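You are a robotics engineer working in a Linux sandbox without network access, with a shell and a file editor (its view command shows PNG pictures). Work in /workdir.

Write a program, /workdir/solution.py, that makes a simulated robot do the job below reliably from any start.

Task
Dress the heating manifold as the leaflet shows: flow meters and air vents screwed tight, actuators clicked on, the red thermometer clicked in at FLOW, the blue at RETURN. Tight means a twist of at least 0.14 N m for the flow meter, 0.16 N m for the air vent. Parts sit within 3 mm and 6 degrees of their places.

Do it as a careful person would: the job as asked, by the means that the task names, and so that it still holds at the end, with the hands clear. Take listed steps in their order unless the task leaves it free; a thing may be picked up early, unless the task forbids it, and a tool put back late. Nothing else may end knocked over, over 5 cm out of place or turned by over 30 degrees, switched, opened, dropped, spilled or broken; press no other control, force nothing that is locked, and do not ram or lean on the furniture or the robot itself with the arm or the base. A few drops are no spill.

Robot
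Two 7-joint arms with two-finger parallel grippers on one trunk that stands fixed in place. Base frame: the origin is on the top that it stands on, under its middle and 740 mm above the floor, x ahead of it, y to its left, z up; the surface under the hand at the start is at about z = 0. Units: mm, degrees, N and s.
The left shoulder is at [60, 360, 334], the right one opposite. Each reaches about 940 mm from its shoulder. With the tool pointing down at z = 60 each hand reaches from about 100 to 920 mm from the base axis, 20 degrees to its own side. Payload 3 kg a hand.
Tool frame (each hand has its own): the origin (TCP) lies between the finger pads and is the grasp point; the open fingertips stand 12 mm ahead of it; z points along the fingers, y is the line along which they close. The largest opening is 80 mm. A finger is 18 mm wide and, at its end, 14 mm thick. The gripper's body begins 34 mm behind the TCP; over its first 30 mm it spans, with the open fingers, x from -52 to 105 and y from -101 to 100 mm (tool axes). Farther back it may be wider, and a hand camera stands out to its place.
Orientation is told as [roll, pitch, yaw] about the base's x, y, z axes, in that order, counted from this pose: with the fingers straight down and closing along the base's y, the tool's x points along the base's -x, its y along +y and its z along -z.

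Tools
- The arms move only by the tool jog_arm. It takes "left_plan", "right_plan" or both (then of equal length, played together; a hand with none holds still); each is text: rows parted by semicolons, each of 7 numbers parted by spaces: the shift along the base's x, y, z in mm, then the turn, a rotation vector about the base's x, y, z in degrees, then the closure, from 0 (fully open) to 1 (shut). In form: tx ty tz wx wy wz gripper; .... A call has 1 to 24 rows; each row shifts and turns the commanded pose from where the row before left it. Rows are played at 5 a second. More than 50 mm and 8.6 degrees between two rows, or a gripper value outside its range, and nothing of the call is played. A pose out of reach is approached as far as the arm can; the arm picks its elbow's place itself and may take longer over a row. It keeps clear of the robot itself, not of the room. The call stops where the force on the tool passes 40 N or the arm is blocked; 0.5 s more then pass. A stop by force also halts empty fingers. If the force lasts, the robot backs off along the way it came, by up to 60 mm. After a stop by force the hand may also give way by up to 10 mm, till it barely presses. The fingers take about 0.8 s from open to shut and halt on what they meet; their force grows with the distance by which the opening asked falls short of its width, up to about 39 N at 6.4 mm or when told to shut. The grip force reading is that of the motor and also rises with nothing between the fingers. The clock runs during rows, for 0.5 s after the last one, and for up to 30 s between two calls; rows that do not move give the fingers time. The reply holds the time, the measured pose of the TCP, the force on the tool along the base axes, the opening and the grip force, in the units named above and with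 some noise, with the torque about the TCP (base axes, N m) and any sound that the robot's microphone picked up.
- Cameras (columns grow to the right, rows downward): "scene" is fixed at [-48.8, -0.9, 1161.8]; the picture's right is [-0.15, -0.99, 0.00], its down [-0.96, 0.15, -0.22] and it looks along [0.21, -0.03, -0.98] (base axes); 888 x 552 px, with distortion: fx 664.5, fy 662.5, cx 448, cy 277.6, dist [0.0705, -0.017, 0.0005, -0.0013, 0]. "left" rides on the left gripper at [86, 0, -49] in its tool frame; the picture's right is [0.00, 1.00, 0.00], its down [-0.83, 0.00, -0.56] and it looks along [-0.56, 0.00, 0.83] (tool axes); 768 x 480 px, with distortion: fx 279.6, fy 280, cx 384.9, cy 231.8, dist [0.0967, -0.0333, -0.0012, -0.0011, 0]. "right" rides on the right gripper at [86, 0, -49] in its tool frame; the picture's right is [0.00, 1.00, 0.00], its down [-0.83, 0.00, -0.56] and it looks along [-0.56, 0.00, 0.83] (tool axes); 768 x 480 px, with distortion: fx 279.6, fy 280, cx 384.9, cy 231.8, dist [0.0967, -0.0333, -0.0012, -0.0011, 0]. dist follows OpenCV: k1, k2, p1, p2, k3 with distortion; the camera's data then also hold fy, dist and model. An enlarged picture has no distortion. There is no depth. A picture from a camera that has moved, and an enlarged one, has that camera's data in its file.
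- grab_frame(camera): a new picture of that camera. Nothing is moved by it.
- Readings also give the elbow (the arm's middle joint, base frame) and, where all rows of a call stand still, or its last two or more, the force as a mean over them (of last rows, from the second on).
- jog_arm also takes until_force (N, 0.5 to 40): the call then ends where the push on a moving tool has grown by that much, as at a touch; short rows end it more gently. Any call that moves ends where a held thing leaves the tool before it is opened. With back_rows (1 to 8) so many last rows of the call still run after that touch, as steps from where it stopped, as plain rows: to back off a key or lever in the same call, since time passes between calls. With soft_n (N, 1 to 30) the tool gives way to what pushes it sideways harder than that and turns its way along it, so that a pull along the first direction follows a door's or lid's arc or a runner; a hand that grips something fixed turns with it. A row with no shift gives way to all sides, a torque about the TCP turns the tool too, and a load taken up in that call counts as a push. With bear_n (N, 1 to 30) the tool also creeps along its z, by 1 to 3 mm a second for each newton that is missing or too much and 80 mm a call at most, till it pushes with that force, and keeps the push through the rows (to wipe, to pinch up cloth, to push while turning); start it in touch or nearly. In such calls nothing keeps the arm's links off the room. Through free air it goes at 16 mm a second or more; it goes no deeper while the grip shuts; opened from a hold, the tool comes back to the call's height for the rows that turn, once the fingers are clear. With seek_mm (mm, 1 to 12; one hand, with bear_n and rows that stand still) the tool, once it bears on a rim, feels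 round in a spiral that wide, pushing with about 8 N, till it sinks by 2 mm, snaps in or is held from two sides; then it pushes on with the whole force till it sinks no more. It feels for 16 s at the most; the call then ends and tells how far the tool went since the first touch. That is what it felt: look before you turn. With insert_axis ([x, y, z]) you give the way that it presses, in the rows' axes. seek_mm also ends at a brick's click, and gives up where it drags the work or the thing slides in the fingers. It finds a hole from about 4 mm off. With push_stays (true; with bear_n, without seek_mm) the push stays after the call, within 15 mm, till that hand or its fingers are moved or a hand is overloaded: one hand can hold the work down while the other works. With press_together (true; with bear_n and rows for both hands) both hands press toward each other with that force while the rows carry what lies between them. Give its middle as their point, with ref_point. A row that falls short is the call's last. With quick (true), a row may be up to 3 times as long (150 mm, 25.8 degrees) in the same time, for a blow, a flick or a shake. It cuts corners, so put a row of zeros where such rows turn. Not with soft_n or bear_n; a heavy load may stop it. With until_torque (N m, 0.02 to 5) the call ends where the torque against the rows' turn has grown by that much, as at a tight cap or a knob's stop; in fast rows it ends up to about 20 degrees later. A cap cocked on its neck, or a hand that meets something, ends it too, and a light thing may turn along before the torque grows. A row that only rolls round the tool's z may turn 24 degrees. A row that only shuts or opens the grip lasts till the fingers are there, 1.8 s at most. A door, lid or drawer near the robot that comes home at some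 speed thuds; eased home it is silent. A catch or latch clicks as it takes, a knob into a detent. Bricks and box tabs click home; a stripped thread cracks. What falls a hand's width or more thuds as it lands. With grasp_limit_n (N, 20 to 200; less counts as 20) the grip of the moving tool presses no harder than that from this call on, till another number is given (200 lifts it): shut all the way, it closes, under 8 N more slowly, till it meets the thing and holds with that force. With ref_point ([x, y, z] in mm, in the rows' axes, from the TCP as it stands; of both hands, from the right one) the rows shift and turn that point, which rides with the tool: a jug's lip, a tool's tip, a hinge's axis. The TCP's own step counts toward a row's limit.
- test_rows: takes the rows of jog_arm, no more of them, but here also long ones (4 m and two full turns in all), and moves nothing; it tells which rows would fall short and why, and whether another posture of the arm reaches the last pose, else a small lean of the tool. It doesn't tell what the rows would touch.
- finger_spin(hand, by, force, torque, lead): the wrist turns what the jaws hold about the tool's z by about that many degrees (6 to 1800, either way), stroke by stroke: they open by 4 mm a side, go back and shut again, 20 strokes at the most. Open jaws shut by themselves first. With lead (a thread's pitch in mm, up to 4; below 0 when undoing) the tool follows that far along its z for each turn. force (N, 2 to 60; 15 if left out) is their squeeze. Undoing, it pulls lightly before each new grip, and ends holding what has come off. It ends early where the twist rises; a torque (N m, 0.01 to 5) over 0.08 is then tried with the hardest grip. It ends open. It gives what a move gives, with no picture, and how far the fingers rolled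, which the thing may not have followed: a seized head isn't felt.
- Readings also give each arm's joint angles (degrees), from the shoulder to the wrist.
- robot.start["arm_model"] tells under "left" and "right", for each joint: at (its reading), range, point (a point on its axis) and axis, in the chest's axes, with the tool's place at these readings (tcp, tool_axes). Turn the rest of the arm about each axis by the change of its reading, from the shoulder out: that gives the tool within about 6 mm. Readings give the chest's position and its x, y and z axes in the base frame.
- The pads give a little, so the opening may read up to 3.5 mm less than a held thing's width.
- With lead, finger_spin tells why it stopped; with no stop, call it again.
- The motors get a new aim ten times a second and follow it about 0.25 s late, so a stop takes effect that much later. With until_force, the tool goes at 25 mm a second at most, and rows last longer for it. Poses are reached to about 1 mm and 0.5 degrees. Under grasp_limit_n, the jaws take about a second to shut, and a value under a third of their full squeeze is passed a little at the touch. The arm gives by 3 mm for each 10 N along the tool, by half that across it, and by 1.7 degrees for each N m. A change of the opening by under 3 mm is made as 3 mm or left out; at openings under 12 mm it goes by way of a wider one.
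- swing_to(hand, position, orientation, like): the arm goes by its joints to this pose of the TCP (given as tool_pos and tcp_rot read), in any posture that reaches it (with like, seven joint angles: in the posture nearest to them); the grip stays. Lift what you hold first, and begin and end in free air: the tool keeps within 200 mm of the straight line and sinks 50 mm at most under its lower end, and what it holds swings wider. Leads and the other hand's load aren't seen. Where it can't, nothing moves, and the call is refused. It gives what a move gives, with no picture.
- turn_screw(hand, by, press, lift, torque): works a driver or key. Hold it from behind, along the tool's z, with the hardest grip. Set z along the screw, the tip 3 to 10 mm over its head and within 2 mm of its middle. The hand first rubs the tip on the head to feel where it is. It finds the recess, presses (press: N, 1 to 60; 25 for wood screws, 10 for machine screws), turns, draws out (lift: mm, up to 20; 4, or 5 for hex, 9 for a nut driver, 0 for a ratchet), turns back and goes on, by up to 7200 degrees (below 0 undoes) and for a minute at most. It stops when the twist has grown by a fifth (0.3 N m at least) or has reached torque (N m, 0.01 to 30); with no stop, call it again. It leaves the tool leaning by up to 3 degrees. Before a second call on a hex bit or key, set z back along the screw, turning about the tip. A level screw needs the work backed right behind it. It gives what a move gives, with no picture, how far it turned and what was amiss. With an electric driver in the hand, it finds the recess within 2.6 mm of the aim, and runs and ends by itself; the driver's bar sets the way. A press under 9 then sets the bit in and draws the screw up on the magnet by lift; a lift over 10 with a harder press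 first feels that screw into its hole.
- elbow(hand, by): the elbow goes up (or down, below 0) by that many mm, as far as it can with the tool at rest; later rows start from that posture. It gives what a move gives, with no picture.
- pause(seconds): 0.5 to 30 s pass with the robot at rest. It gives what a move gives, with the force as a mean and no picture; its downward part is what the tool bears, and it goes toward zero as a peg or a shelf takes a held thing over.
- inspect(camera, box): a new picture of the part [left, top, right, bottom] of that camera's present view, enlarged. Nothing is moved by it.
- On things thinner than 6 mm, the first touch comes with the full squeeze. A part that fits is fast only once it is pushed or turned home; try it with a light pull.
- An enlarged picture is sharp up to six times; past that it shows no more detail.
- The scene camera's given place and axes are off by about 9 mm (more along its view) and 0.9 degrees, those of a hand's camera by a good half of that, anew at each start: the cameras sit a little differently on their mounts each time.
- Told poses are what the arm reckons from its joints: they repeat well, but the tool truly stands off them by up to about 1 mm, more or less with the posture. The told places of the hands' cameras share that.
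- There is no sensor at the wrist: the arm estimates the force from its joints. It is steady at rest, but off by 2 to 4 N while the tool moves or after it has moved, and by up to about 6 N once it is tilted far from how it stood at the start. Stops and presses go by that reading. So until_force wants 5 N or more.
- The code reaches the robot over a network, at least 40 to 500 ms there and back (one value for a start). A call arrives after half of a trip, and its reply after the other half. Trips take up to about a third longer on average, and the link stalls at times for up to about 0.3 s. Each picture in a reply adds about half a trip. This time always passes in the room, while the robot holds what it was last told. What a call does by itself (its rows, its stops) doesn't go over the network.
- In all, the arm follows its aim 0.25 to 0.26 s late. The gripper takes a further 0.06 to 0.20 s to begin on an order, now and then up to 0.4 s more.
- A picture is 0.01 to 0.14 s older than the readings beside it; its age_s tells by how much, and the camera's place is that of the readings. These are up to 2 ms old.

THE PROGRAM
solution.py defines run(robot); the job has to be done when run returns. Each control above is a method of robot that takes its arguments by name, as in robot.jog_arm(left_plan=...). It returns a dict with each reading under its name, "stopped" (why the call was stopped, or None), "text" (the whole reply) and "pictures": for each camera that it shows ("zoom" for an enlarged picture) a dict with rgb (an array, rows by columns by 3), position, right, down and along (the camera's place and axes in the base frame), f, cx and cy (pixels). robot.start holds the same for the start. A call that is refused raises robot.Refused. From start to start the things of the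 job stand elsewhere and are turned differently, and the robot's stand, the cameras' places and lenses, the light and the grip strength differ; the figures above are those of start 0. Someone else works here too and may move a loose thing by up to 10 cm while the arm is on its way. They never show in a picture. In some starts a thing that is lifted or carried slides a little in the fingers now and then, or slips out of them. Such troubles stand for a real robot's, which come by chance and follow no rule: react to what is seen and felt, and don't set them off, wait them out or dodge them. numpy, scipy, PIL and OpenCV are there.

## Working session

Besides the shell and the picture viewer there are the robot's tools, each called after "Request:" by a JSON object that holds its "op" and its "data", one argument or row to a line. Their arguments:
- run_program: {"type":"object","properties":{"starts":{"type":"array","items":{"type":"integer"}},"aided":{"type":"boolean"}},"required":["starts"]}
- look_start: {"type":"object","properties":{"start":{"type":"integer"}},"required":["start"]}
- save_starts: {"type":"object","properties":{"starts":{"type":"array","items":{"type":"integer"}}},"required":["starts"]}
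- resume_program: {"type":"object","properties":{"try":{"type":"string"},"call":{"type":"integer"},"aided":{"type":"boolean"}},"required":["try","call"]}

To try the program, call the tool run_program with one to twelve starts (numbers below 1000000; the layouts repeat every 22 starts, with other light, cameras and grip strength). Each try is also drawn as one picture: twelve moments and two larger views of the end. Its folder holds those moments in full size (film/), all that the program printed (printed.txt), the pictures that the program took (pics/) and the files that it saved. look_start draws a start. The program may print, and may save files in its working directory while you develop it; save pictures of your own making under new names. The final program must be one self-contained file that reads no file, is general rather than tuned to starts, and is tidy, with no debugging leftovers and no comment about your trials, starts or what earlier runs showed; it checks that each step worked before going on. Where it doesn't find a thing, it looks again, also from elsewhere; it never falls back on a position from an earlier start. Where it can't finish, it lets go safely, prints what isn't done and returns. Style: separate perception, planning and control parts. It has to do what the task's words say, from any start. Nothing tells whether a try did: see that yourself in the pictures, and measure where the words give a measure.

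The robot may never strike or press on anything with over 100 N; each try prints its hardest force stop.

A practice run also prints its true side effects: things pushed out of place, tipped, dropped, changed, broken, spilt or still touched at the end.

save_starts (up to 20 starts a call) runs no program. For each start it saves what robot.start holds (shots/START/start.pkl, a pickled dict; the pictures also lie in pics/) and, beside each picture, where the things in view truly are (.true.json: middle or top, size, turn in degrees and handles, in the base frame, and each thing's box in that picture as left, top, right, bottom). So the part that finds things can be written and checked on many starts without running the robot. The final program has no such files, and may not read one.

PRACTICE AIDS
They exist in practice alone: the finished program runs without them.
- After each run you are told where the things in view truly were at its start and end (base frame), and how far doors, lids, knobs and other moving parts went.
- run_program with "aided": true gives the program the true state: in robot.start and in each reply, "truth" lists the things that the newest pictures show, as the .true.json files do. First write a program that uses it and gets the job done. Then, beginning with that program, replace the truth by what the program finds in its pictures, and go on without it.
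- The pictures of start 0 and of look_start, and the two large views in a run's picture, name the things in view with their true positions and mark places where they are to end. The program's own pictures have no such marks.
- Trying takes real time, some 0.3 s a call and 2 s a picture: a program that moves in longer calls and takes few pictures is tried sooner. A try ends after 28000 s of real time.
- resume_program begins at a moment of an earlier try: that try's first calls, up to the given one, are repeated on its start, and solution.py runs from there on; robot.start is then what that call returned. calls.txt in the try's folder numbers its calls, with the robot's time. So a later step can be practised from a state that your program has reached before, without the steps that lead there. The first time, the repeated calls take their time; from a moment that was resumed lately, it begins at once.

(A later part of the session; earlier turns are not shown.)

View /workdir/start0/pics/000_scene.png

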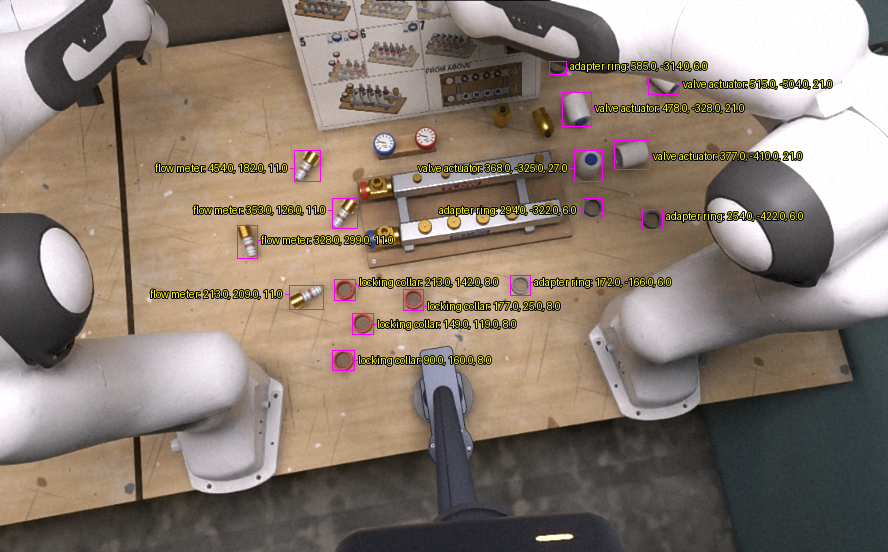

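```bash
cd /workdir; cat dev/resume.json; ls runs | tail -20; ls runs/023*; cut -c1-200 runs/023*/log.txt | head -40; cat dev/t_pos.py
```

```text
{"start":0,"state":"021_start0/world.pkl","call":50}
018_start3
018_start5
019_start20
019_start3
020_start1
020_start10
020_start13
020_start14
020_start16
020_start5
020_start8
020_start9
021_start0
021_start1
021_start2
021_start3
021_start4
021_start5
022_start0
023_start0
calls.txt
film
film.png
log.txt
pics
printed.txt
solution.py
[53]    jog_arm right {} t=54 [ 349.8 -201.   224.1] F [-0.1  1.3 -0.1] w 80.0 right joints allow a turn about the tool's z of: [40.0, -360.0]
[54]    jog_arm right {} t=55 [ 349.8 -201.   224.1] F [-0.2  1.5 -0.2] w 80.0 right joints allow a turn about the tool's z of: [40.0, -360.0]
[55]    jog_arm right {} t=56 [ 349.7 -201.   224.1] F [-0.1  1.5 -0.2] w 80.0 right joints allow a turn about the tool's z of: [40.0, -360.0]
[56]    jog_arm right {} t=57 [ 349.7 -201.   224.1] F [-0.1  1.4  0. ] w 80.0 right joints allow a turn about the tool's z of: [40.0, -360.0]
[57]    jog_arm right {} t=58 [ 350.8 -201.   224. ] F [0.  1.4 0.8] w 80.0 right joints allow a turn about the tool's z of: [40.0, -360.0]
[58]    jog_arm right {} t=59 [ 350.7 -201.   224. ] F [-0.2  1.3  0.8] w 80.0 right joints allow a turn about the tool's z of: [40.0, -360.0]
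[59]    jog_arm right {} t=60 [ 351.7 -201.3  224.1] F [ 0.2  1.2 -0.1] w 80.0 right joints allow a turn about the tool's z of: [40.0, -360.0]
[60]    jog_arm right {} t=60 [ 351.6 -201.3  224. ] F [0.4 1.2 0. ] w 80.0 right joints allow a turn about the tool's z of: [40.0, -360.0]
[61]    jog_arm right {} t=62 [ 352.8 -201.3  224.1] F [-0.7  1.4  0.8] w 80.0 right joints allow a turn about the tool's z of: [40.0, -360.0]
[62]    jog_arm right {} t=62 [ 352.8 -201.3  224.1] F [-0.6  1.2  0.9] w 80.0 right joints allow a turn about the tool's z of: [40.0, -360.0]
[63]    jog_arm right {} t=64 [ 353.8 -201.5  224.1] F [-0.3  1.4  0.5] w 80.0 right joints allow a turn about the tool's z of: [40.0, -360.0]
[64]    jog_arm right {} t=64 [ 353.8 -201.5  224.1] F [0.  1.2 0.4] w 80.0 right joints allow a turn about the tool's z of: [40.0, -360.0]
[65]    jog_arm right {} t=65 [ 353.8 -201.5  224.1] F [-0.2  1.2  0.4] w 80.0 right joints allow a turn about the tool's z of: [40.0, -360.0]
[66]    jog_arm right {} t=66 [ 352.6 -201.5  224. ] F [ 0.7 -0.2 -0.4] w 80.0 right joints allow a turn about the tool's z of: [40.0, -360.0]
[67]    jog_arm right {} t=67 [ 352.6 -201.5  224. ] F [ 0.8 -0.3 -0.5] w 80.0 right joints allow a turn about the tool's z of: [40.0, -360.0]
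[68]    jog_arm right {} t=68 [ 351.9 -201.4  224.1] F [ 1.6 -0.4 -0.8] w 80.0 right joints allow a turn about the tool's z of: [40.0, -360.0]
[69]    jog_arm right {} t=69 [ 351.9 -201.4  224.1] F [ 1.6 -0.4 -0.6] w 80.0 right joints allow a turn about the tool's z of: [40.0, -360.0]
[70]    jog_arm right {} t=70 [ 350.9 -201.   223.9] F [ 0.8 -0.1 -0.1] w 80.0 right joints allow a turn about the tool's z of: [40.0, -360.0]
[71]    jog_arm right {} t=71 [ 350.9 -201.   223.9] F [ 0.9 -0.1  0. ] w 80.0 right joints allow a turn about the tool's z of: [40.0, -360.0]
[72]    jog_arm right {} t=72 [ 349.8 -201.1  223.8] F [ 2.3 -0.5  0.1] w 80.0 right joints allow a turn about the tool's z of: [40.0, -360.0]
[73]    jog_arm right {} t=73 [ 349.4 -201.1  184.3] F [ 0.  -1.3  1.4] w 80.0 right joints allow a turn about the tool's z of: [40.0, -360.0]
[74]    jog_arm right {} t=74 [ 349.5 -201.5  224.1] F [-0.8  2.  -1.8] w 80.0 right joints allow a turn about the tool's z of: [40.0, -360.0]
[75]    jog_arm right {} t=75 [ 349.4 -201.6  184.8] F [-0.8 -1.1  1.1] w 80.0 right joints allow a turn about the tool's z of: [40.0, -360.0]
[76]    jog_arm right {} t=76 [ 350.2 -201.   223.6] F [-0.8  2.8  0.8] w 80.0 right joints allow a turn about the tool's z of: [40.0, -360.0]
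[77]    jog_arm right {} t=77 [ 350.  -201.6  184.3] F [0.8 1.4 1.5] w 80.0 right joints allow a turn about the tool's z of: [40.0, -360.0]
[78]    jog_arm right {} t=78 [ 350.  -201.3  223.9] F [ 0.4  1.4 -0.5] w 80.0 right joints allow a turn about the tool's z of: [40.0, -360.0]
[79]    jog_arm right {} t=79 [ 349.6 -201.1  184.6] F [2.  1.2 0.3] w 80.0 right joints allow a turn about the tool's z of: [40.0, -360.0]
[80]    jog_arm right {} t=80 [ 349.7 -200.9  224.1] F [ 0.3 -0.1  1.3] w 80.0 right joints allow a turn about the tool's z of: [40.0, -360.0]
[81]    jog_arm right {} t=81 [ 350.1 -196.1  224.4] F [ 0.4 -0.9  0.6] w 80.0 right joints allow a turn about the tool's z of: [40.0, -360.0]
[82]    jog_arm right {} t=82 [ 350.2 -201.4  223.9] F [ 2.5  1.3 -1. ] w 80.0 right joints allow a turn about the tool's z of: [40.0, -360.0]
[83]    jog_arm right {} t=83 [ 350.  -196.8  224.5] F [-0.3  0.8  2.1] w 80.0 right joints allow a turn about the tool's z of: [40.0, -360.0]
[84]    jog_arm right {} t=84 [ 350.1 -201.4  223.9] F [1.2 2.5 0.3] w 80.0 right joints allow a turn about the tool's z of: [40.0, -360.0]
[85]    jog_arm right {} t=85 [ 350.3 -196.4  224.1] F [0.2 1.9 2. ] w 80.0 right joints allow a turn about the tool's z of: [40.0, -360.0]
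[86]    jog_arm right {} t=86 [ 349.6 -201.6  223.9] F [-0.7  1.   1. ] w 80.0 right joints allow a turn about the tool's z of: [40.0, -360.0]
def run(robot):
    c,seats=resumed(robot); a=c.arms['right']; c.face(a,np.array([350.,-300,0]),330,0,34); p0=a.pose.p
    def go(name,rows):
        out=[]
        for r in rows: a.jog([np.r_[r,0,0,0],STILL]); out.append((a.pose.p-p0).round(1).tolist())
        print(name,out)
    go('zero',[[0,0,0]]*3); go('x+.5',[[.5,0,0]]*8); go('x-.5',[[-.5,0,0]]*8); go('z',[[0,0,-40],[0,0,40]]*4); go('y',[[0,5,0],[0,-5,0]]*3)
```

```bash
cd /workdir; sed -E 's/(right|left) joints allow[^|]*\|?//; s/stops so far[^|]*//' runs/022*/log.txt | grep -v "jog_arm [a-z]* {} .* w [0-9.]* *$" | cut -c1-260 | head -120
```

```text
[50] MOVE adapter ring 4 left Grip(width=33, height=14, tilt=0.0, ahead=0.0, skew=0.0, endwise=False) True [ 170.4 -165.8    5.5]
[58]   locate_resting adapter ring d=[ 2.3 -0.6  0. ] ang=0.1 s=0.74
[62]    jog_arm left {'until_force': 14} t=67 [ 173.3 -166.1   14.9] F [ 0.8  0.1 -1.3] w 46.9 
[63]    jog_arm left {'until_force': 8} t=68 [ 172.3 -166.5   13.7] F [ 0.4 -0.1 -1.3] w 46.9 
[70]   locate_held d=[ 0.   0.8 -0.4] ang=[ 0. -0.  0.] s=0.67
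[71]   locate_guide d=[ 0.1  0.2 -0. ]
[75]    jog_arm left {'bear_n': 5} t=83 [ 285.4 -165.5   79.7] F [-0.4 -0.2  3. ] w 31.9 
[75]      foot [ 0.3 -0.2 -0.4]
[76]    jog_arm left {'bear_n': 8} t=84 [ 285.4 -165.6   79.7] F [0.7 3.5 7.9] w 31.9 
[76]      foot [ 0.3 -0.3 -0.4]
[77]    jog_arm left {'bear_n': 12} t=86 [ 285.6 -165.6   79.6] F [-1.9  3.5 11.9] w 31.9 
[77]      foot [ 0.5 -0.4 -0.5]
[78]    jog_arm left {'bear_n': 16} t=88 [ 285.5 -165.7   79.5] F [-0.7  4.5 16.1] w 31.9 
[78]      foot [ 0.4 -0.5 -0.6]
[79]    jog_arm left {'bear_n': 20} t=90 [ 285.5 -165.7   79.5] F [-1.9  6.8 20.8] w 31.9 
[79]      foot [ 0.4 -0.5 -0.6]
[80]    jog_arm left {'bear_n': 25} t=92 [ 285.5 -165.8   79.2] F [-2.8  8.3 24.7] w 31.9 
[80]      foot [ 0.5 -0.6 -0.9]
[81]    jog_arm left {'bear_n': 30} t=93 [ 285.5 -166.    78.7] F [-3.5 10.7 30. ] w 31.9 
[81]      foot [ 0.4 -0.8 -1.4]
[82]    jog_arm left {'until_force': 20} t=94 [ 285.4 -165.9   78.7] F [ 0.2 -0.1  0.7] w 31.9  stopped in row 2 (left hand): the force on the tool changed by as much as was asked; the commanded pose now lies on the row's line, as far along as the tool got
[82]      foot [ 0.3 -0.7 -1.4]
[83]    jog_arm left {'until_force': 20} t=96 [ 285.5 -166.    79.5] F [ 0.8  0.  -0.9] w 31.9 
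[83]      foot [ 0.4 -0.8 -0.6]
[84]    jog_arm left {'until_force': 20} t=97 [ 285.4 -166.    81.5] F [ 0.7  0.3 -0.7] w 31.9 
[84]      foot [ 0.3 -0.8  1.4]
[85]    jog_arm left {'until_force': 20} t=98 [ 285.4 -166.    82.7] F [ 0.8  0.6 -1.1] w 31.9 
[85]      foot [ 0.3 -0.8  2.6]
[86]    jog_arm left {'until_force': 20} t=100 [ 285.7 -165.8   84.1] F [ 0.9  0.5 -1.1] w 31.9 
[86]      foot [ 0.6 -0.6  4. ]
[87]    jog_arm left {'until_force': 20} t=101 [ 285.4 -165.8   86.3] F [ 0.9  0.3 -1.1] w 31.9 
[87]      foot [ 0.3 -0.6  6.2]
[88]    jog_arm left {'until_force': 20} t=102 [ 285.6 -165.9   87.1] F [ 0.8  0.1 -1.2] w 31.9 
[88]      foot [ 0.5 -0.7  7. ]
[89]    jog_arm left {'until_force': 20} t=104 [ 285.6 -165.9   89.1] F [ 0.6  0.1 -1.2] w 31.9 
[89]      foot [ 0.5 -0.7  9. ]
[90]   locate_held d=[ 0.1 -0.2 -0.9] ang=[0.3 0.  0. ] s=0.72
[91]    jog_arm left {'bear_n': 25} t=106 [ 285.4 -165.9   78.7] F [ 1.1  0.1 -0.2] w 31.9  | stopped in row 4 (left hand): the force on the tool passed its limit at 40 N (the readings are from after the stop); the commanded pose is now the measured one
[91]      foot [ 0.1 -0.6 -0.5]
[94]   locate_fitted adapter ring d=[ 0.2 -0.4 -0.4] ang=0.2 s=0.72
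[94] MOVE act left Grip(width=41, height=38, tilt=0.0, ahead=0.0, skew=0.0, endwise=False) True [ 367.4 -325.2   26.2]
[96]    swing_to left {} t=112 [ 337.  -263.   125.7] F [-1.   1.6 -0.1] w 54.9 
[97]    swing_to left {} t=114 [ 367.  -324.6  102.4] F [ 0.1  0.8 -0.4] w 54.9 
[101]   locate_resting actuator d=[ 1.9 -0.6  0. ] ang=0.4 s=0.71
[105]    jog_arm left {'until_force': 14} t=124 [ 368.7 -326.    37.4] F [ 0.2  0.7 -0.5] w 54.9  
[106]    jog_arm left {'until_force': 8} t=124 [ 370.  -325.5   37.7] F [-0.3  0.6 -0.7] w 54.9  
[109]    swing_to left {} t=130 [ 330.  -256.2  141.8] F [-1.2  1.1 -1.5] w 40.4 
[110]    swing_to left {} t=132 [ 285.1 -164.8  163.2] F [-0.4  0.9 -2. ] w 40.4 
[114]   locate_held d=[1.1 1.  0.8] ang=[-0.  0. -0.] s=0.58
[115]   locate_guide d=[ 0.3 -0.8 -0. ]
[119]    jog_arm left {'bear_n': 5} t=142 [ 284.9 -164.6  105.1] F [-2.   3.2  4.5] w 40.4  
[119]      foot [-0.5  0.4 -0.1]
[120]    jog_arm left {'bear_n': 8} t=144 [ 284.9 -164.7  105. ] F [-2.2  4.1  6.9] w 40.4  
[120]      foot [-0.5  0.3 -0.2]
[121]    jog_arm left {'bear_n': 12} t=145 [ 285.  -164.8  104.9] F [-2.9  5.4 11. ] w 40.4  
[121]      foot [-0.4  0.2 -0.3]
[122]    jog_arm left {'bear_n': 16} t=147 [ 285.  -165.   104.9] F [-3.7  7.3 15.5] w 40.4  
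[122]      foot [-0.4  0.  -0.3]
[123]    jog_arm left {'bear_n': 20} t=149 [ 285.2 -165.3  104.8] F [-4.8  9.6 20.1] w 40.4  
[123]      foot [-0.2 -0.2 -0.4]
[124]    jog_arm left {'bear_n': 25} t=151 [ 284.8 -164.5  103.9] F [-5.9 15.3 26. ] w 40.4  heard: snap | 
[124]      foot [-0.5  0.5 -1.3]
[125]    jog_arm left {'bear_n': 30} t=152 [ 284.8 -164.6  103.9] F [-5.8 14.9 26.4] w 40.4  
[125]      foot [-0.5  0.4 -1.3]
[126]    jog_arm left {'until_force': 20} t=153 [ 284.9 -164.5  103.9] F [-1.6  0.   0.2] w 40.4  | stopped in row 2 (left hand): the force on the tool changed by as much as was asked; the commanded pose now lies on the row's line, as far along as the tool got
[126]      foot [-0.4  0.4 -1.3]
[127]    jog_arm left {'until_force': 20} t=155 [ 284.9 -164.5  103.9] F [-0.5 -1.  -5.8] w 40.4  
[127]      foot [-0.4  0.4 -1.3]
[128]    jog_arm left {'until_force': 20} t=156 [ 284.9 -164.5  103.9] F [-0.4 -1.  -9.2] w 40.4  
[128]      foot [-0.4  0.4 -1.3]
[129]    jog_arm left {'until_force': 20} t=157 [ 284.8 -164.5  103.9] F [  0.3  -2.7 -14. ] w 40.4  
[129]      foot [-0.5  0.4 -1.3]
[130]    jog_arm left {'until_force': 20} t=159 [ 284.8 -164.4  103.9] F [  0.8  -3.8 -16.3] w 40.4  
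[130]      foot [-0.5  0.5 -1.3]
[131]    jog_arm left {'until_force': 20} t=160 [ 284.8 -164.4  111.7] F [-0.5  0.4 -0.7] w 40.4  heard: pop | 
[131]      foot [-0.5  0.5  6.5]
[132]    jog_arm left {'until_force': 20} t=162 [ 284.9 -164.2  112.3] F [-0.6  0.5 -0.9] w 40.4  
[132]      foot [-0.4  0.7  7.1]
[133]    jog_arm left {'until_force': 20} t=163 [ 284.7 -164.5  114.1] F [-0.3  0.7 -0.8] w 40.4  
[133]      foot [-0.6  0.4  8.9]
[134]   locate_held d=[-0.  -0.2 -0.5] ang=[ 0.2 -0.6  0. ] s=0.63
[135]    jog_arm left {'bear_n': 25} t=166 [ 284.8 -164.6  103.8] F [-4.9 12.3 25.3] w 40.4  heard: snap | 
[135]      foot [-0.6  0.8 -0.9]
[138]   locate_fitted actuator d=[-0.3  0.8 -1.1] ang=0.2 s=0.77
[138] MOVE red thermometer at FLOW right Grip(width=40, height=28, tilt=0, ahead=np.float64(3.9999999999999982), skew=0.0, endwise=False) True [465.1 -42.8  22.8]
[139]    swing_to left {} t=174 [428.9 364.9 886.1] F [3.5 0.3 0.3] w 55.4 
[140]    swing_to left {} t=175 [385.6 388.3 915.7] F [ 3.1  1.5 -0.3] w 55.4 
[142]    swing_to right {} t=179 [ 606.3 -143.7  532.7] F [-0.9  0.  -2.3] w 54.0 
[143]    swing_to right {} t=180 [497.3 -42.4 150.7] F [ 0.8  1.2 -0.6] w 54.0 
[144]    swing_to right {} t=182 [465.  -42.8 104.1] F [ 0.5 -0.1  1.3] w 54.0 
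[148]   locate_resting red thermometer d=[-0.8  0.2  0. ] ang=0.2 s=0.97
[152]    jog_arm right {'until_force': 14} t=191 [464.8 -42.   39. ] F [0.6 0.5 0.2] w 54.0  
[153]    jog_arm right {'until_force': 8} t=192 [464.5 -43.   39.2] F [1.6 1.  0.4] w 54.0  
[156]    swing_to right {} t=200 [374.5  54.  166.8] F [-0.3 -0.2 -0.6] w 38.5 
[160]   locate_held d=[ 1.1  0.1 -0.4] ang=[-0.4 -0.5  0. ] s=0.89
[161]   locate_guide d=[-0.3 -0.   0. ]
[165]    jog_arm right {'bear_n': 5} t=209 [375.6  54.2 112.5] F [0.1 0.  4.6] w 38.5  
[165]      foot [ 0.5 -0.3 12.8]
[166]    jog_arm right {'bear_n': 8} t=211 [375.3  54.3 109.1] F [0.3 1.7 2.6] w 38.5  
[166]      foot [ 0.2 -0.2  9.4]
[167]    jog_arm right {'bear_n': 12} t=213 [375.4  54.5 104.9] F [-3.  -4.6 10.9] w 38.5  
[167]      foot [ 0.2 -0.1  5.2]
[168]    jog_arm right {'bear_n': 16} t=214 [375.4  54.5 100.3] F [-4.  -4.4 16.2] w 38.5  heard: snap | 
[168]      foot [ 0.3 -0.   0.6]
[169]    jog_arm right {'bear_n': 20} t=216 [375.4  54.6 100.2] F [-5.1 -5.3 18.8] w 38.5  
[169]      foot [0.3 0.  0.5]
[170]    jog_arm right {'bear_n': 25} t=218 [375.3  54.6 100.2] F [-7.2 -7.7 25.8] w 38.5  
[170]      foot [ 0.3 -0.   0.5]
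[171]    jog_arm right {'bear_n': 30} t=220 [375.3  54.7 100.2] F [-8.4 -9.3 30.6] w 38.5  
[171]      foot [0.3 0.1 0.5]
[172]    jog_arm right {'until_force': 20} t=221 [375.3  54.5 100.3] F [-0.4 -0.9  3. ] w 38.5  | stopped in row 2 (right hand): the force on the tool changed by as much as was asked; the commanded pose now lies on the row's line, as far along as the tool got
[172]      foot [ 0.2 -0.1  0.6]
[173]    jog_arm right {'until_force': 20} t=222 [375.3  54.5 100.3] F [ 0.  -0.3 -0.8] w 38.5  
[173]      foot [ 0.2 -0.1  0.6]
[174]    jog_arm right {'until_force': 20} t=224 [375.1  54.4 100.9] F [ 0.2  0.  -5.9] w 38.5  
[174]      foot [ 0.  -0.2  1.2]
[175]    jog_arm right {'until_force': 20} t=225 [375.3  54.5 102.4] F [ 1.6 -0.5 -7.1] w 38.5  
[175]      foot [ 0.2 -0.1  2.7]
[176]    jog_arm right {'until_force': 20} t=226 [375.4  54.5 103.7] F [ 1.3  0.1 -7.5] w 38.5  
[176]      foot [ 0.3 -0.1  4. ]
```

```bash
cd /workdir; grep -l finger_spin runs/*/calls.txt; for f in $(grep -l finger_spin runs/*/calls.txt | tail -3); do d=$(dirname $f); echo == $d; cut -c1-420 $d/printed.txt | tail -22; done
```

```text
runs/011_start0/calls.txt
runs/013_start0/calls.txt
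runs/014_start0/calls.txt
runs/015_start0/calls.txt
runs/016_start0/calls.txt
runs/017_start0/calls.txt
== runs/015_start0
back z 109.4 yaw 129.7 T 0.071 sd 0.01 34.4 0.1 [(154.0, 94.0)]  []
grip z 109.5 yaw 129.7 T 0.108 sd 0.01 15.4 38.5 [(154.0, 94.0)]  []
 turn z 109.5 yaw 128.7 T 0.145 sd 0.03 15.4 39.3 [(153.0, 94.0)]  []
 turn z 109.5 yaw 127.7 T 0.184 sd 0.03 15.4 39.1 [(153.0, 94.0)]  []
 turn z 109.5 yaw 125.6 T 0.252 sd 0.03 15.4 38.9 [(151.0, 94.0)]  []
 turn z 109.5 yaw 120.7 T 0.245 sd 0.03 15.4 38.7 [(147.0, 94.0)]  []
 turn z 109.5 yaw 100.4 T 0.318 sd 0.03 15.3 38.8 [(147.0, 94.0)]  []
 turn z 109.5 yaw 80.6 T 0.373 sd 0.02 15.4 38.9 [(147.0, 94.0)]  []
back z 90.7 yaw 138.6 T 0.403 sd 0.01 34.4 0.0 [(147.0, 94.0)]  []
grip z 90.9 yaw 138.6 T 0.309 sd 0.01 23.1 38.5 [(147.0, 94.0)]  []
 turn z 90.9 yaw 137.8 T 0.470 sd 0.03 23.1 39.1 [(147.0, 94.0)]  []
 turn z 90.9 yaw 136.7 T 0.479 sd 0.03 22.9 39.6 [(147.0, 94.0)]  []
 turn z 90.9 yaw 134.2 T 0.117 sd 0.06 22.9 39.2 [(147.0, 94.0)]  []
 turn z 90.8 yaw 129.7 T 0.198 sd 0.03 22.8 39.1 [(147.0, 94.0)]  []
 turn z 90.7 yaw 109.7 T 0.360 sd 0.02 23.1 38.8 [(146.0, 94.0)]  []
 turn z 90.6 yaw 89.7 T 0.481 sd 0.03 22.9 39.2 [(147.0, 94.0)]  []
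open z 90.6 yaw 89.7 T 0.368 sd 0.01 34.0 0.0 [(147.0, 94.0)]  []
== runs/016_start0
f15 127.9 z 109.6 yaw 119.7 25.6 [(-154.0, 95.0)]  ['fingers rolled: 300.0', 'strokes: 4']
f3 134.1 z 110.2 yaw 59.6 25.6 [(159.0, 94.0)]  ['fingers rolled: 60.0', 'strokes: 1']
f3 140.8 z 110.3 yaw -0.1 25.6 [(159.0, 94.0)]  ['fingers rolled: 60.0', 'strokes: 1']
f5 166.9 z 111.3 yaw 1.5 25.6 [(159.0, 94.0)]  ['fingers rolled: 60.0', 'strokes: 4']
f8 193.9 z 110.9 yaw 2.4 25.6 [(159.0, 94.0)]  ['fingers rolled: 60.0', 'strokes: 4']
f12 220.8 z 110.7 yaw 2.7 25.5 [(155.0, 94.0)]  ['fingers rolled: 60.0', 'strokes: 4']
f20 246.4 z 110.6 yaw -30.7 25.3 [(150.0, 94.0)] it turns too hard, or the strokes slip, at about 0.33 N m ['fingers rolled: 36.0', 'strokes: 3']
f30 280.6 z 110.4 yaw -12.9 25.3 [(147.0, 94.0)]  ['fingers rolled: 60.0', 'strokes: 4']
f60 292.6 z 110.3 yaw -13.2 25.3 [(152.0, 94.0)] it turns too hard, or the strokes slip, at about 0.34 N m ['fingers rolled: 1.0', 'strokes: 2']
f3 298.4 z 110.2 yaw 6.7 25.6 [(152.0, 94.0)]  ['fingers rolled: -20.0', 'strokes: 1']
f5 303.9 z 110.3 yaw 26.6 25.6 [(152.0, 94.0)]  ['fingers rolled: -20.0', 'strokes: 1']
f8 315.7 z 110.3 yaw 45.0 25.6 [(152.0, 94.0)]  ['fingers rolled: -20.0', 'strokes: 2']
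f12 328.4 z 110.2 yaw 63.5 25.6 [(152.0, 94.0)]  ['fingers rolled: -20.0', 'strokes: 2']
f20 333.7 z 110.1 yaw 83.5 25.6 [(152.0, 94.0)]  ['fingers rolled: -20.0', 'strokes: 1']
f30 339.2 z 110.0 yaw 103.7 25.6 [(152.0, 94.0)]  ['fingers rolled: -20.0', 'strokes: 1']
f60 345.1 z 110.0 yaw 123.8 25.3 [(172.0, 94.0)]  ['fingers rolled: -20.0', 'strokes: 1']
== runs/017_start0
  bear5 t 222.0 [375.2  50.4 123.6] [ 0.5  0.7 90. ] F [1.1 0.9 3.8] Tz 0.08 w 38.2 38.6  
  bear10 t 224.6 [375.3  50.5 123.6] [ 0.3  0.7 89.9] F [-0.7 -2.  12.3] Tz 0.09 w 38.2 39.3  
  bear15 t 227.2 [375.4  50.9 123.6] [ 0.3  0.7 89.9] F [-0.2 -1.8 14.9] Tz 0.08 w 38.1 38.2  
  bear25 t 229.7 [375.3  52.6 123.9] [ 0.3  0.5 90. ] F [-3.7 -0.5 24.4] Tz 0.08 w 38.2 38.8  
pull t 232.7 [375.   51.3 123.7] [ 0.3  0.5 90.1] F [1.9 3.1 8. ] Tz 0.11 w 38.2 39.4  
back t 234.2 [375.1  51.3 123.7] [ 0.4  0.5 90.2] F [ 0.   2.4 10.5] Tz 0.11 w 38.2 38.9  
  truth ([714.0, 966.0, 20.0], -86.0, 90, [40.0, 40.0, 32.0])
Traceback (most recent call last):
  File "solution.py", line 417, in run
    fetch(x,'adapter ring',[294,-322,6],14,33,90)
    ~~~~~^^^^^^^^^^^^^^^^^^^^^^^^^^^^^^^^^^^^^^^^
  File "solution.py", line 401, in fetch
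    a=x.a; a.set_opening(dia+16); x.swing(down([near[0],near[1],190],yaw)); t=x.truth(name,near); c=np.array(t['centre']); foot=c[2]-t['size'][2]/2
                                  ~~~~~~~^^^^^^^^^^^^^^^^^^^^^^^^^^^^^^^^^
  File "solution.py", line 375, in swing
    q=s.a.chain.solve(T); assert q is not None,T.p; s.a.swing(T,q); return q
                                 ^^^^^^^^^^^^^
AssertionError: [ 294. -322.  190.]
```

```bash
cd /workdir; for r in 011 013 014 017; do d=$(ls -d runs/${r}_*); echo == $d; cut -c1-300 $d/printed.txt | head -30; done; grep -n "finger_spin\|bear" runs/017_start0/solution.py | cut -c1-260; sed -n 370,430p runs/017_start0/solution.py | cut -c1-260
```

```text
== runs/011_start0
pre t 9.2 [441.1 193.7  46. ] [  0.2 -27.1 -41.2] F [0.7 0.3 0.1] Tz 0.19 w 36.3 0.0  
at t 12.0 [441.7 193.1  27.9] [ -0.1 -26.6 -41.2] F [0.9 0.1 0.6] Tz 0.06 w 36.3 0.0  ['left hand out of reach, approached as far as the arm can: row 1 (row 1: joint 6 at its end (1 is at the shoulder); short by 13.0 mm and 1.0 degrees)']
grip t 13.1 [441.8 194.   31.7] [  0.1 -26.6 -41.3] F [0.  0.1 2.9] Tz 0.08 w 0.0 28.1 stopped in row 1 (left hand): the force on the tool passed its limit at 40 N (the readings are from after the stop); the commanded pose is now the measured one ['stops so far: 1, the hardest at 40 N', 'stopped in 
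S [467.  401.2  44.6] [ -7.3  34.6  -0.1 101.5   2.8 113.9   2. ]
over t 22.4 [467.  401.2  52.6] [-1.3 70.1  9. ] F [-7.6 -0.7  1.7] Tz -0.1 w 0.0 28.2  ['stops so far: 1, the hardest at 40 N']
touch t 25.6 [466.8 401.   41.2] [ 0.1 70.  10.3] F [-7.1 -1.1  2.3] Tz 0.27 w 0.0 27.7  ['stops so far: 1, the hardest at 40 N']
open t 27.0 [466.8 400.9  41.1] [ 0.1 70.   9.8] F [-7.3 -1.1  1.8] Tz 0.2 w 36.0 0.2  ['stops so far: 1, the hardest at 40 N']
  truth ([328.0, 299.0, 11.0], -170.0, 97, [24.0, 24.0, 56.0])
grip t 38.5 [328.1 299.2  44. ] [-0.1 -0.4  0.3] F [ 0.2  1.3 -1.3] Tz -0.1 w 0.0 30.1  ['stops so far: 2, the hardest at 40 N']
hover t 45.4 [375.2 -15.  131.8] [ 0.2 -0.3 -0.3] F [ 0.4  0.8 -0.3] Tz 0.03 w 0.0 30.3  ['stops so far: 2, the hardest at 40 N']
touch t 50.6 [375.1 -15.4 110.2] [-0.3 -0.2 -0.3] F [0.7 0.7 0.4] Tz 0.07 w 0.0 30.1  ['stops so far: 2, the hardest at 40 N']
bear t 52.3 [375.1 -15.2  95.5] [-0.3 -0.2 -0.3] F [-0.4  1.   0.6] Tz 0.12 w 0.0 30.6  ['stops so far: 2, the hardest at 40 N']
spin t 54.4 [375.1 -15.2  95.6] [-0.3 -0.2 -0.3] F [-0.3  0.9  0.5] Tz 0.11 w 0.0 30.4 the jaws are shut, and hold nothing ['stops so far: 2, the hardest at 40 N', 'fingers rolled: 0.0', 'strokes: 0', 'stopped: the jaws are shut, and hold nothing']
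spin t 56.4 [375.1 -15.2  95.6] [-0.3 -0.2 -0.3] F [-0.3  0.9  0.5] Tz 0.12 w 0.0 30.7 the jaws are shut, and hold nothing ['stops so far: 2, the hardest at 40 N', 'fingers rolled: 0.0', 'strokes: 0', 'stopped: the jaws are shut, and hold nothing']
spin t 58.5 [375.1 -15.2  95.6] [-0.3 -0.2 -0.3] F [-0.2  0.9  0.6] Tz 0.11 w 0.0 29.9 the jaws are shut, and hold nothing ['stops so far: 2, the hardest at 40 N', 'fingers rolled: 0.0', 'strokes: 0', 'stopped: the jaws are shut, and hold nothing']
  truth ([353.0, 126.0, 11.0], 136.0, 97, [24.0, 24.0, 56.0])
  truth ([353.0, 126.0, 11.0], 136.0, 97, [24.0, 24.0, 56.0])
== runs/013_start0
pre t 11.0 [441.1 193.5  46.1] [  0. -27. -41.] F [ 0.2  2.5 -0.1] Tz 0.05 w 36.3 0.1  
at t 14.5 [440.8 193.5  16.1] [  0.2 -27.  -41. ] F [2.1 3.6 3.2] Tz 0.15 w 36.4 1.0  
grip t 15.8 [440.3 192.7  15.8] [  0.2 -26.9 -41. ] F [-0.3  2.   5. ] Tz 0.13 w 15.1 39.2  
S [413.9 263.5  44.6] [ 78.4  55.9  -4.4  68.5 -61.7  89.3 -53.5]
over t 26.6 [413.6 263.3  52.6] [ -0.2  69.9 149.8] F [2.6 0.5 1.5] Tz 0.08 w 15.1 39.3  
touch t 28.4 [413.6 264.5  52.1] [  0.5  69.7 150.4] F [2.7 0.7 0.9] Tz 0.01 w 15.1 39.2 stopped in row 6 (right hand): the force on the tool changed by as much as was asked; the commanded pose now lies on the row's line, as far along as the tool got 
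open t 29.5 [414.2 263.7  52.3] [ -0.1  70.  149.8] F [ 1.2 -0.1 -0.2] Tz 0.0 w 36.1 0.1  
  truth ([419.0, 260.0, 28.0], 147.0, 0, [24.0, 24.0, 56.0])
grip t 39.6 [419.1 259.9  44.1] [-0.3  0.3 60.1] F [ 1.1  0.3 -0.3] Tz 0.19 w 15.4 38.8  
hover t 46.9 [376.1 -15.4 132.4] [ 0.1  0.3 59.9] F [ 1.1 -0.2 -0.8] Tz 0.32 w 15.4 38.8  
touch t 50.7 [376.1 -15.6 118.7] [ 0.1  0.3 59.9] F [-2.3  0.1  0.7] Tz 0.27 w 15.4 39.7 stopped in row 16 (right hand): the force on the tool changed by as much as was asked; the commanded pose now lies on the row's line, as far along as the tool got 
bear t 52.4 [375.  -14.9 114.9] [ 0.1  0.3 60. ] F [-4.2 -1.1  8.1] Tz 0.35 w 15.4 39.0  
spin t 100.4 [374.8 -14.9 111.3] [ 0.3 -0.5 60. ] F [-0.6 -1.1 -0.1] Tz 0.25 w 25.6 0.2  ['fingers rolled: 720.0', 'strokes: 6']
spin t 136.0 [374.9 -15.1 109.5] [-0.2 -0.6 71.7] F [ 3.  -0.4  0.4] Tz 0.38 w 25.3 0.1 the twist at the wrist rose to the torque asked for ['fingers rolled: 346.0', 'strokes: 5', 'stopped: the twist at the wrist rose to the torque asked for']
spin t 177.5 [375.2 -13.9 109.5] [-0.6 -0.9 72.6] F [1.5 1.  1.5] Tz 0.12 w 25.3 0.0 the twist at the wrist rose to the torque asked for ['fingers rolled: 356.0', 'strokes: 5', 'stopped: the twist at the wrist rose to the torque asked for']
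  truth ([375.0, -15.0, 94.0], 149.0, 0, [24.0, 24.0, 56.0])
  truth ([375.0, -15.0, 94.0], 149.0, 0, [24.0, 24.0, 56.0])
== runs/014_start0
back z 111.1 yaw 159.7 T [ 1. -1. 15.] F [-0.1  1.2  0.5] 0.2 [(147.0, [375.0, -15.0, 96.0])]  []
grip z 111.2 yaw 160.2 T [  0. -10.  11.] F [-0.9  0.4  0.5] 39.1 [(147.0, [375.0, -15.0, 96.0])]  []
 turn z 111.1 yaw 140.1 T [ -7. -34.  12.] F [-1.8  1.3 -0.4] 39.0 [(126.0, [375.0, -15.0, 96.0])]  []
 turn z 111.1 yaw 119.8 T [17. -2.  7.] F [ 0.5 -0.6  1.3] 39.5 [(106.0, [375.0, -15.0, 96.0])]  []
 turn z 111.0 yaw 99.8 T [ 1.  2. 40.] F [ 1.4  0.4 -0.5] 39.3 [(86.0, [375.0, -15.0, 96.0])]  []
 turn z 111.0 yaw 80.1 T [ 8. -7. 20.] F [0.3 0.7 0.7] 39.0 [(67.0, [375.0, -15.0, 96.0])]  []
 turn z 110.8 yaw 60.0 T [39.  4. 12.] F [ 3.5 -1.6 -3.9] 39.1 [(46.0, [375.0, -15.0, 95.0])]  []
back z 111.1 yaw 160.0 T [ -9. -11.  32.] F [-0.1  0.3  0.5] 0.1 [(46.0, [375.0, -15.0, 95.0])]  []
grip z 111.1 yaw 160.0 T [ -8. -10.  29.] F [0.2 0.5 0.6] 38.8 [(46.0, [375.0, -15.0, 95.0])]  []
 turn z 111.1 yaw 140.1 T [ 30. -19.  14.] F [0.5 0.6 2.3] 38.5 [(27.0, [375.0, -15.0, 95.0])]  []
 turn z 111.0 yaw 120.0 T [31.  8. 16.] F [ 1.  -0.7  2. ] 39.1 [(6.0, [375.0, -15.0, 95.0])]  []
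 turn z 110.9 yaw 99.9 T [-10.   5.  21.] F [0.8 2.2 1.2] 39.1 [(-14.0, [375.0, -15.0, 95.0])]  []
 turn z 110.9 yaw 79.9 T [-20.   9.  13.] F [0.2 0.8 0.6] 38.4 [(-34.0, [375.0, -15.0, 95.0])]  []
 turn z 110.8 yaw 60.2 T [12. 21. 17.] F [1.9 0.6 0.7] 39.3 [(-53.0, [375.0, -15.0, 95.0])]  []
back z 111.3 yaw 159.9 T [ -9. -12.  24.] F [ 1.   0.9 -3.1] 0.1 [(-53.0, [375.0, -15.0, 95.0])]  []
grip z 111.3 yaw 159.8 T [ -3. -30.  14.] F [-1.  -2.2 -3.7] 39.3 [(-53.0, [375.0, -15.0, 95.0])]  []
 turn z 111.2 yaw 140.2 T [19.  4. 30.] F [-0.4 -0.7  1.2] 38.2 [(-73.0, [375.0, -15.0, 95.0])]  []
 turn z 111.2 yaw 119.9 T [23. 15. 39.] F [ 0.9 -0.5  0.6] 39.2 [(-93.0, [375.0, -15.0, 95.0])]  []
 turn z 111.1 yaw 99.8 T [37.  2. 21.] F [1.8 0.4 1.1] 39.3 [(-113.0, [375.0, -15.0, 95.0])]  []
 turn z 111.0 yaw 80.1 T [ -2. -11.  24.] F [-0.3  0.4 -0.8] 39.1 [(-133.0, [375.0, -15.0, 95.0])]  []
 turn z 111.0 yaw 60.0 T [ 3. 14. 13.] F [ 3.4  2.4 -4.5] 39.0 [(-153.0, [375.0, -15.0, 95.0])]  []
back z 111.3 yaw 160.0 T [ 0. 13. 24.] F [ 1.9  1.5 -1.4] 0.0 [(-153.0, [375.0, -15.0, 95.0])]  []
grip z 111.2 yaw 159.9 T [ 0. 10. 21.] F [ 1.1 -0.5 -1.6] 39.0 [(-153.0, [375.0, -15.0, 95.0])]  []
 turn z 111.2 yaw 139.9 T [16. 12. 15.] F [ 0.7 -0.8  2.1] 39.0 [(-173.0, [375.0, -15.0, 95.0])]  []
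 turn z 111.1 yaw 120.1 T [ 3. 15. 14.] F [0.4 0.  0.3] 39.3 [(167.0, [375.0, -15.0, 94.0])]  []
 turn z 111.1 yaw 100.1 T [-7.  8. 27.] F [3.2 0.8 0.6] 38.9 [(147.0, [375.0, -15.0, 94.0])]  []
 turn z 111.1 yaw 80.3 T [-22. -11.  29.] F [0.3 3.  0.7] 39.3 [(147.0, [375.0, -15.0, 94.0])]  []
 turn z 111.1 yaw 60.5 T [10. 18. 48.] F [3.1 1.9 0.2] 38.8 [(146.0, [375.0, -15.0, 94.0])]  []
== runs/017_start0
  truth ([177.0, 25.0, 8.0], -61.0, 0, [34.0, 34.0, 16.0])
grip locking collar t 189.2 [175.3  27.9  25.6] [-0.2 -0.5 59.9] F [ 1.  -1.2 -0.2] Tz 0.22 w 32.5 38.7  
nut t 199.2 [376.3 -15.6 112.2] [ 0.2 -0.2 60. ] F [ 0.9 -0.1  1.6] Tz 0.26 w 32.5 39.1  
down t 201.4 [375.8 -14.   93.1] [-0.1 -0.1 60.1] F [2.4 5.1 4.7] Tz 0.2 w 32.5 38.8  
  truth ([375.0, -16.0, 74.0], -61.0, 0, [34.0, 34.0, 16.0])
  truth ([465.0, -43.0, 22.0], -90.0, 0, [40.0, 40.0, 32.0])
grip red thermometer t 212.9 [464.8 -41.7  45.6] [ 1.9 -0.8 91.1] F [-1.8 -0.4  0.2] Tz 0.17 w 38.1 38.6  
hover t 219.4 [376.5  55.1 123.5] [-0.3 -0.1 90.2] F [-3.3  7.4 30.9] Tz 0.09 w 38.2 39.2  
  bear5 t 222.0 [375.2  50.4 123.6] [ 0.5  0.7 90. ] F [1.1 0.9 3.8] Tz 0.08 w 38.2 38.6  
  bear10 t 224.6 [375.3  50.5 123.6] [ 0.3  0.7 89.9] F [-0.7 -2.  12.3] Tz 0.09 w 38.2 39.3  
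  bear15 t 227.2 [375.4  50.9 123.6] [ 0.3  0.7 89.9] F [-0.2 -1.8 14.9] Tz 0.08 w 38.1 38.2  
  bear25 t 229.7 [375.3  52.6 123.9] [ 0.3  0.5 90. ] F [-3.7 -0.5 24.4] Tz 0.08 w 38.2 38.8  
pull t 232.7 [375.   51.3 123.7] [ 0.3  0.5 90.1] F [1.9 3.1 8. ] Tz 0.11 w 38.2 39.4  
back t 234.2 [375.1  51.3 123.7] [ 0.4  0.5 90.2] F [ 0.   2.4 10.5] Tz 0.11 w 38.2 38.9  
  truth ([714.0, 966.0, 20.0], -86.0, 90, [40.0, 40.0, 32.0])
Traceback (most recent call last):
  File "solution.py", line 417, in run
    fetch(x,'adapter ring',[294,-322,6],14,33,90)
    ~~~~~^^^^^^^^^^^^^^^^^^^^^^^^^^^^^^^^^^^^^^^^
  File "solution.py", line 401, in fetch
    a=x.a; a.set_opening(dia+16); x.swing(down([near[0],near[1],190],yaw)); t=x.truth(name,near); c=np.array(t['centre']); foot=c[2]-t['size'][2]/2
                                  ~~~~~~~^^^^^^^^^^^^^^^^^^^^^^^^^^^^^^^^^
  File "solution.py", line 375, in swing
    q=s.a.chain.solve(T); assert q is not None,T.p; s.a.swing(T,q); return q
                                 ^^^^^^^^^^^^^
AssertionError: [ 294. -322.  190.]
403:def bear(x,n,rows=6,**k):
404:    x.show('  bear%d'%n,x.a.jog([Z]*rows,bear_n=n,**k))
414:    for n in (5,10,15,25): bear(x,n,10)
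419:    for n in (5,10,15,25): bear(x,n,10)
423:    for n in (5,10,15,20,28): bear(x,n,10)
428:    bear(x,8,12)
430:        x.show(' spin',x.link('finger_spin',hand=x.h,by=240,force=15,lead=1.5)); x.truth('air vent',S.p)
    def show(s,tag,r=None):
        r=r or s.link.readings; a=s.a
        extra=[l for l in r['text'].split('\n') if not l.startswith(KNOWN)]
        print(tag,'t',r.get('time'),a.pose.p,a._read('tcp_rot'),'F',a.force,'Tz',a._read('torque')[2],'w',a.width,a._read('gripper_force'),r['stopped'] or '',extra or '')
    def swing(s,T):
        q=s.a.chain.solve(T); assert q is not None,T.p; s.a.swing(T,q); return q
    def exact(s,T,step=30):
        s.a.line(T,step)
        for _ in range(2):
            if not s.a.is_at(T,.25,.2): s.a.line(T)
    def zoom(s,P,rad):
        q=(s.a.pose*CAM).local(P); u=279.6*q[0]/q[2]+384.9; v=280*q[1]/q[2]+231.8; r=280*rad/q[2]
        return s.link('inspect',camera=s.h,box=[int(max(0,u-1.6*r)),int(max(0,v-r)),int(min(768,u+1.6*r)),int(min(480,v+r))])
    def truth(s,name,near):
        r=s.link('grab_frame',camera=s.h); c=[t for t in r['truth'] if t['name']==name]
        t=min(c,key=lambda t:np.linalg.norm(np.array(t['centre'])-near)) if c else None
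        print('  truth',t and (t['centre'],t['yaw'],t['tilt'],t['size'])); return t
def down(p,yaw=0,pitch=0): return Pose(p,turn([0,0,yaw])@turn([0,pitch,0])@TOOL_DOWN)
def stand_up(x,c,yaw,tilt,H,h,dia,spot,lean_to,th1=27):
    a=x.a; u=direction(yaw,tilt); part=Pose.along(np.array(c)-u*H/2,u)
    G=down(part.at(h),yaw+180,-th1); G=G.shifted(-G.axis*max(0,(16-G.p[2])/-G.axis[2]))
    a.set_opening(dia+20); x.swing(G.shifted(UP*130)); x.exact(G.shifted(UP*30)); x.show('pre'); x.exact(G,10); x.show('at')
    a.set_opening(0); x.show('grip'); inhand=G.inverse()*part
    a.line(G.shifted(UP*140)); x.zoom(a.pose(inhand.at(H/2)),35)
    R=turn_onto(inhand.axis,UP); R=turn([0,0,lean_to-heading_of(-R[:,2])])@R
    S=Pose(np.array([*spot,0.])-R@inhand.p,R)
    print('S',S.p,x.swing(S.shifted(UP*130))); x.exact(S.shifted(UP*8)); x.show('over')
    r=a.line(S.shifted(-UP*3),1,until_force=5); x.show('touch',r)
    a.set_opening(dia+20); x.show('open'); a.line(a.pose.shifted(-a.pose.axis*25+UP*5),10); a.line(a.pose.shifted(UP*130))
Z=np.zeros(6)
def fetch(x,name,near,h,dia,yaw):
    a=x.a; a.set_opening(dia+16); x.swing(down([near[0],near[1],190],yaw)); t=x.truth(name,near); c=np.array(t['centre']); foot=c[2]-t['size'][2]/2
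    G=down([c[0],c[1],round(foot)+h],yaw); x.exact(G); a.set_opening(0); x.show('grip '+name); a.line(G.shifted(UP*170)); x.zoom(a.pose.p-UP*10,35)
def bear(x,n,rows=6,**k):
    x.show('  bear%d'%n,x.a.jog([Z]*rows,bear_n=n,**k))
def leave(x,name,S,w):
    a=x.a; a.set_opening(w); x.zoom(a.pose.p-UP*15,45); a.line(a.pose.shifted(UP*90)); x.truth(name,S.p)
def run(robot):
    x=X(robot,'right'); a=x.a
    fetch(x,'locking collar',[177,25,8],20,34,60)
    S=down([375.8,-15.35,66.5+20],60); x.swing(S.shifted(UP*110)); x.exact(S.shifted(UP*62)); x.exact(S.shifted(UP*26)); x.show('nut')
    a.line(S.shifted(UP*5),3,until_force=8); x.show('down'); leave(x,'locking collar',S,44)
    fetch(x,'red thermometer',[465,-43,22],29,40,90)
    S=down([375.8,53.65,86.1-18+29],90); x.swing(S.shifted(UP*110)); x.exact(S.shifted(UP*22)); x.zoom(S.p-UP*10,40); x.show('hover')
    for n in (5,10,15,25): bear(x,n,10)
    x.show('pull',a.jog([[0,0,1,0,0,0]]*9+[Z]*3)); x.show('back',a.jog([[0,0,-1,0,0,0]]*2+[Z]*3))
    leave(x,'red thermometer',S,52)
    fetch(x,'adapter ring',[294,-322,6],14,33,90)
    S=down([285.8,-165.35,66.5+14],90); x.swing(S.shifted(UP*110)); x.exact(S.shifted(UP*22)); x.zoom(S.p-UP*10,40); x.show('hover')
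    for n in (5,10,15,25): bear(x,n,10)
    leave(x,'adapter ring',S,44)
    fetch(x,'valve actuator',[368,-325,27],38,41,90)
    S=down([285.8,-165.35,66.5+38],90); x.swing(S.shifted(UP*110)); x.exact(S.shifted(UP*22)); x.zoom(S.p-UP*20,45); x.show('hover')
    for n in (5,10,15,20,28): bear(x,n,10)
    x.show('pull',a.jog([[0,0,1,0,0,0]]*10+[Z]*3)); x.show('back',a.jog([[0,0,-1,0,0,0]]*2+[Z]*3))
    leave(x,'valve actuator',S,52)
    fetch(x,'air vent',[490,-200,27],37,32,90)
    S=down([375.8,-230.35,66.5+37],60); x.swing(S.shifted(UP*110)); x.exact(S.shifted(UP*16)); x.zoom(S.p-UP*20,45); x.show('hover')
    bear(x,8,12)
    for k in range(5):
        x.show(' spin',x.link('finger_spin',hand=x.h,by=240,force=15,lead=1.5)); x.truth('air vent',S.p)
```

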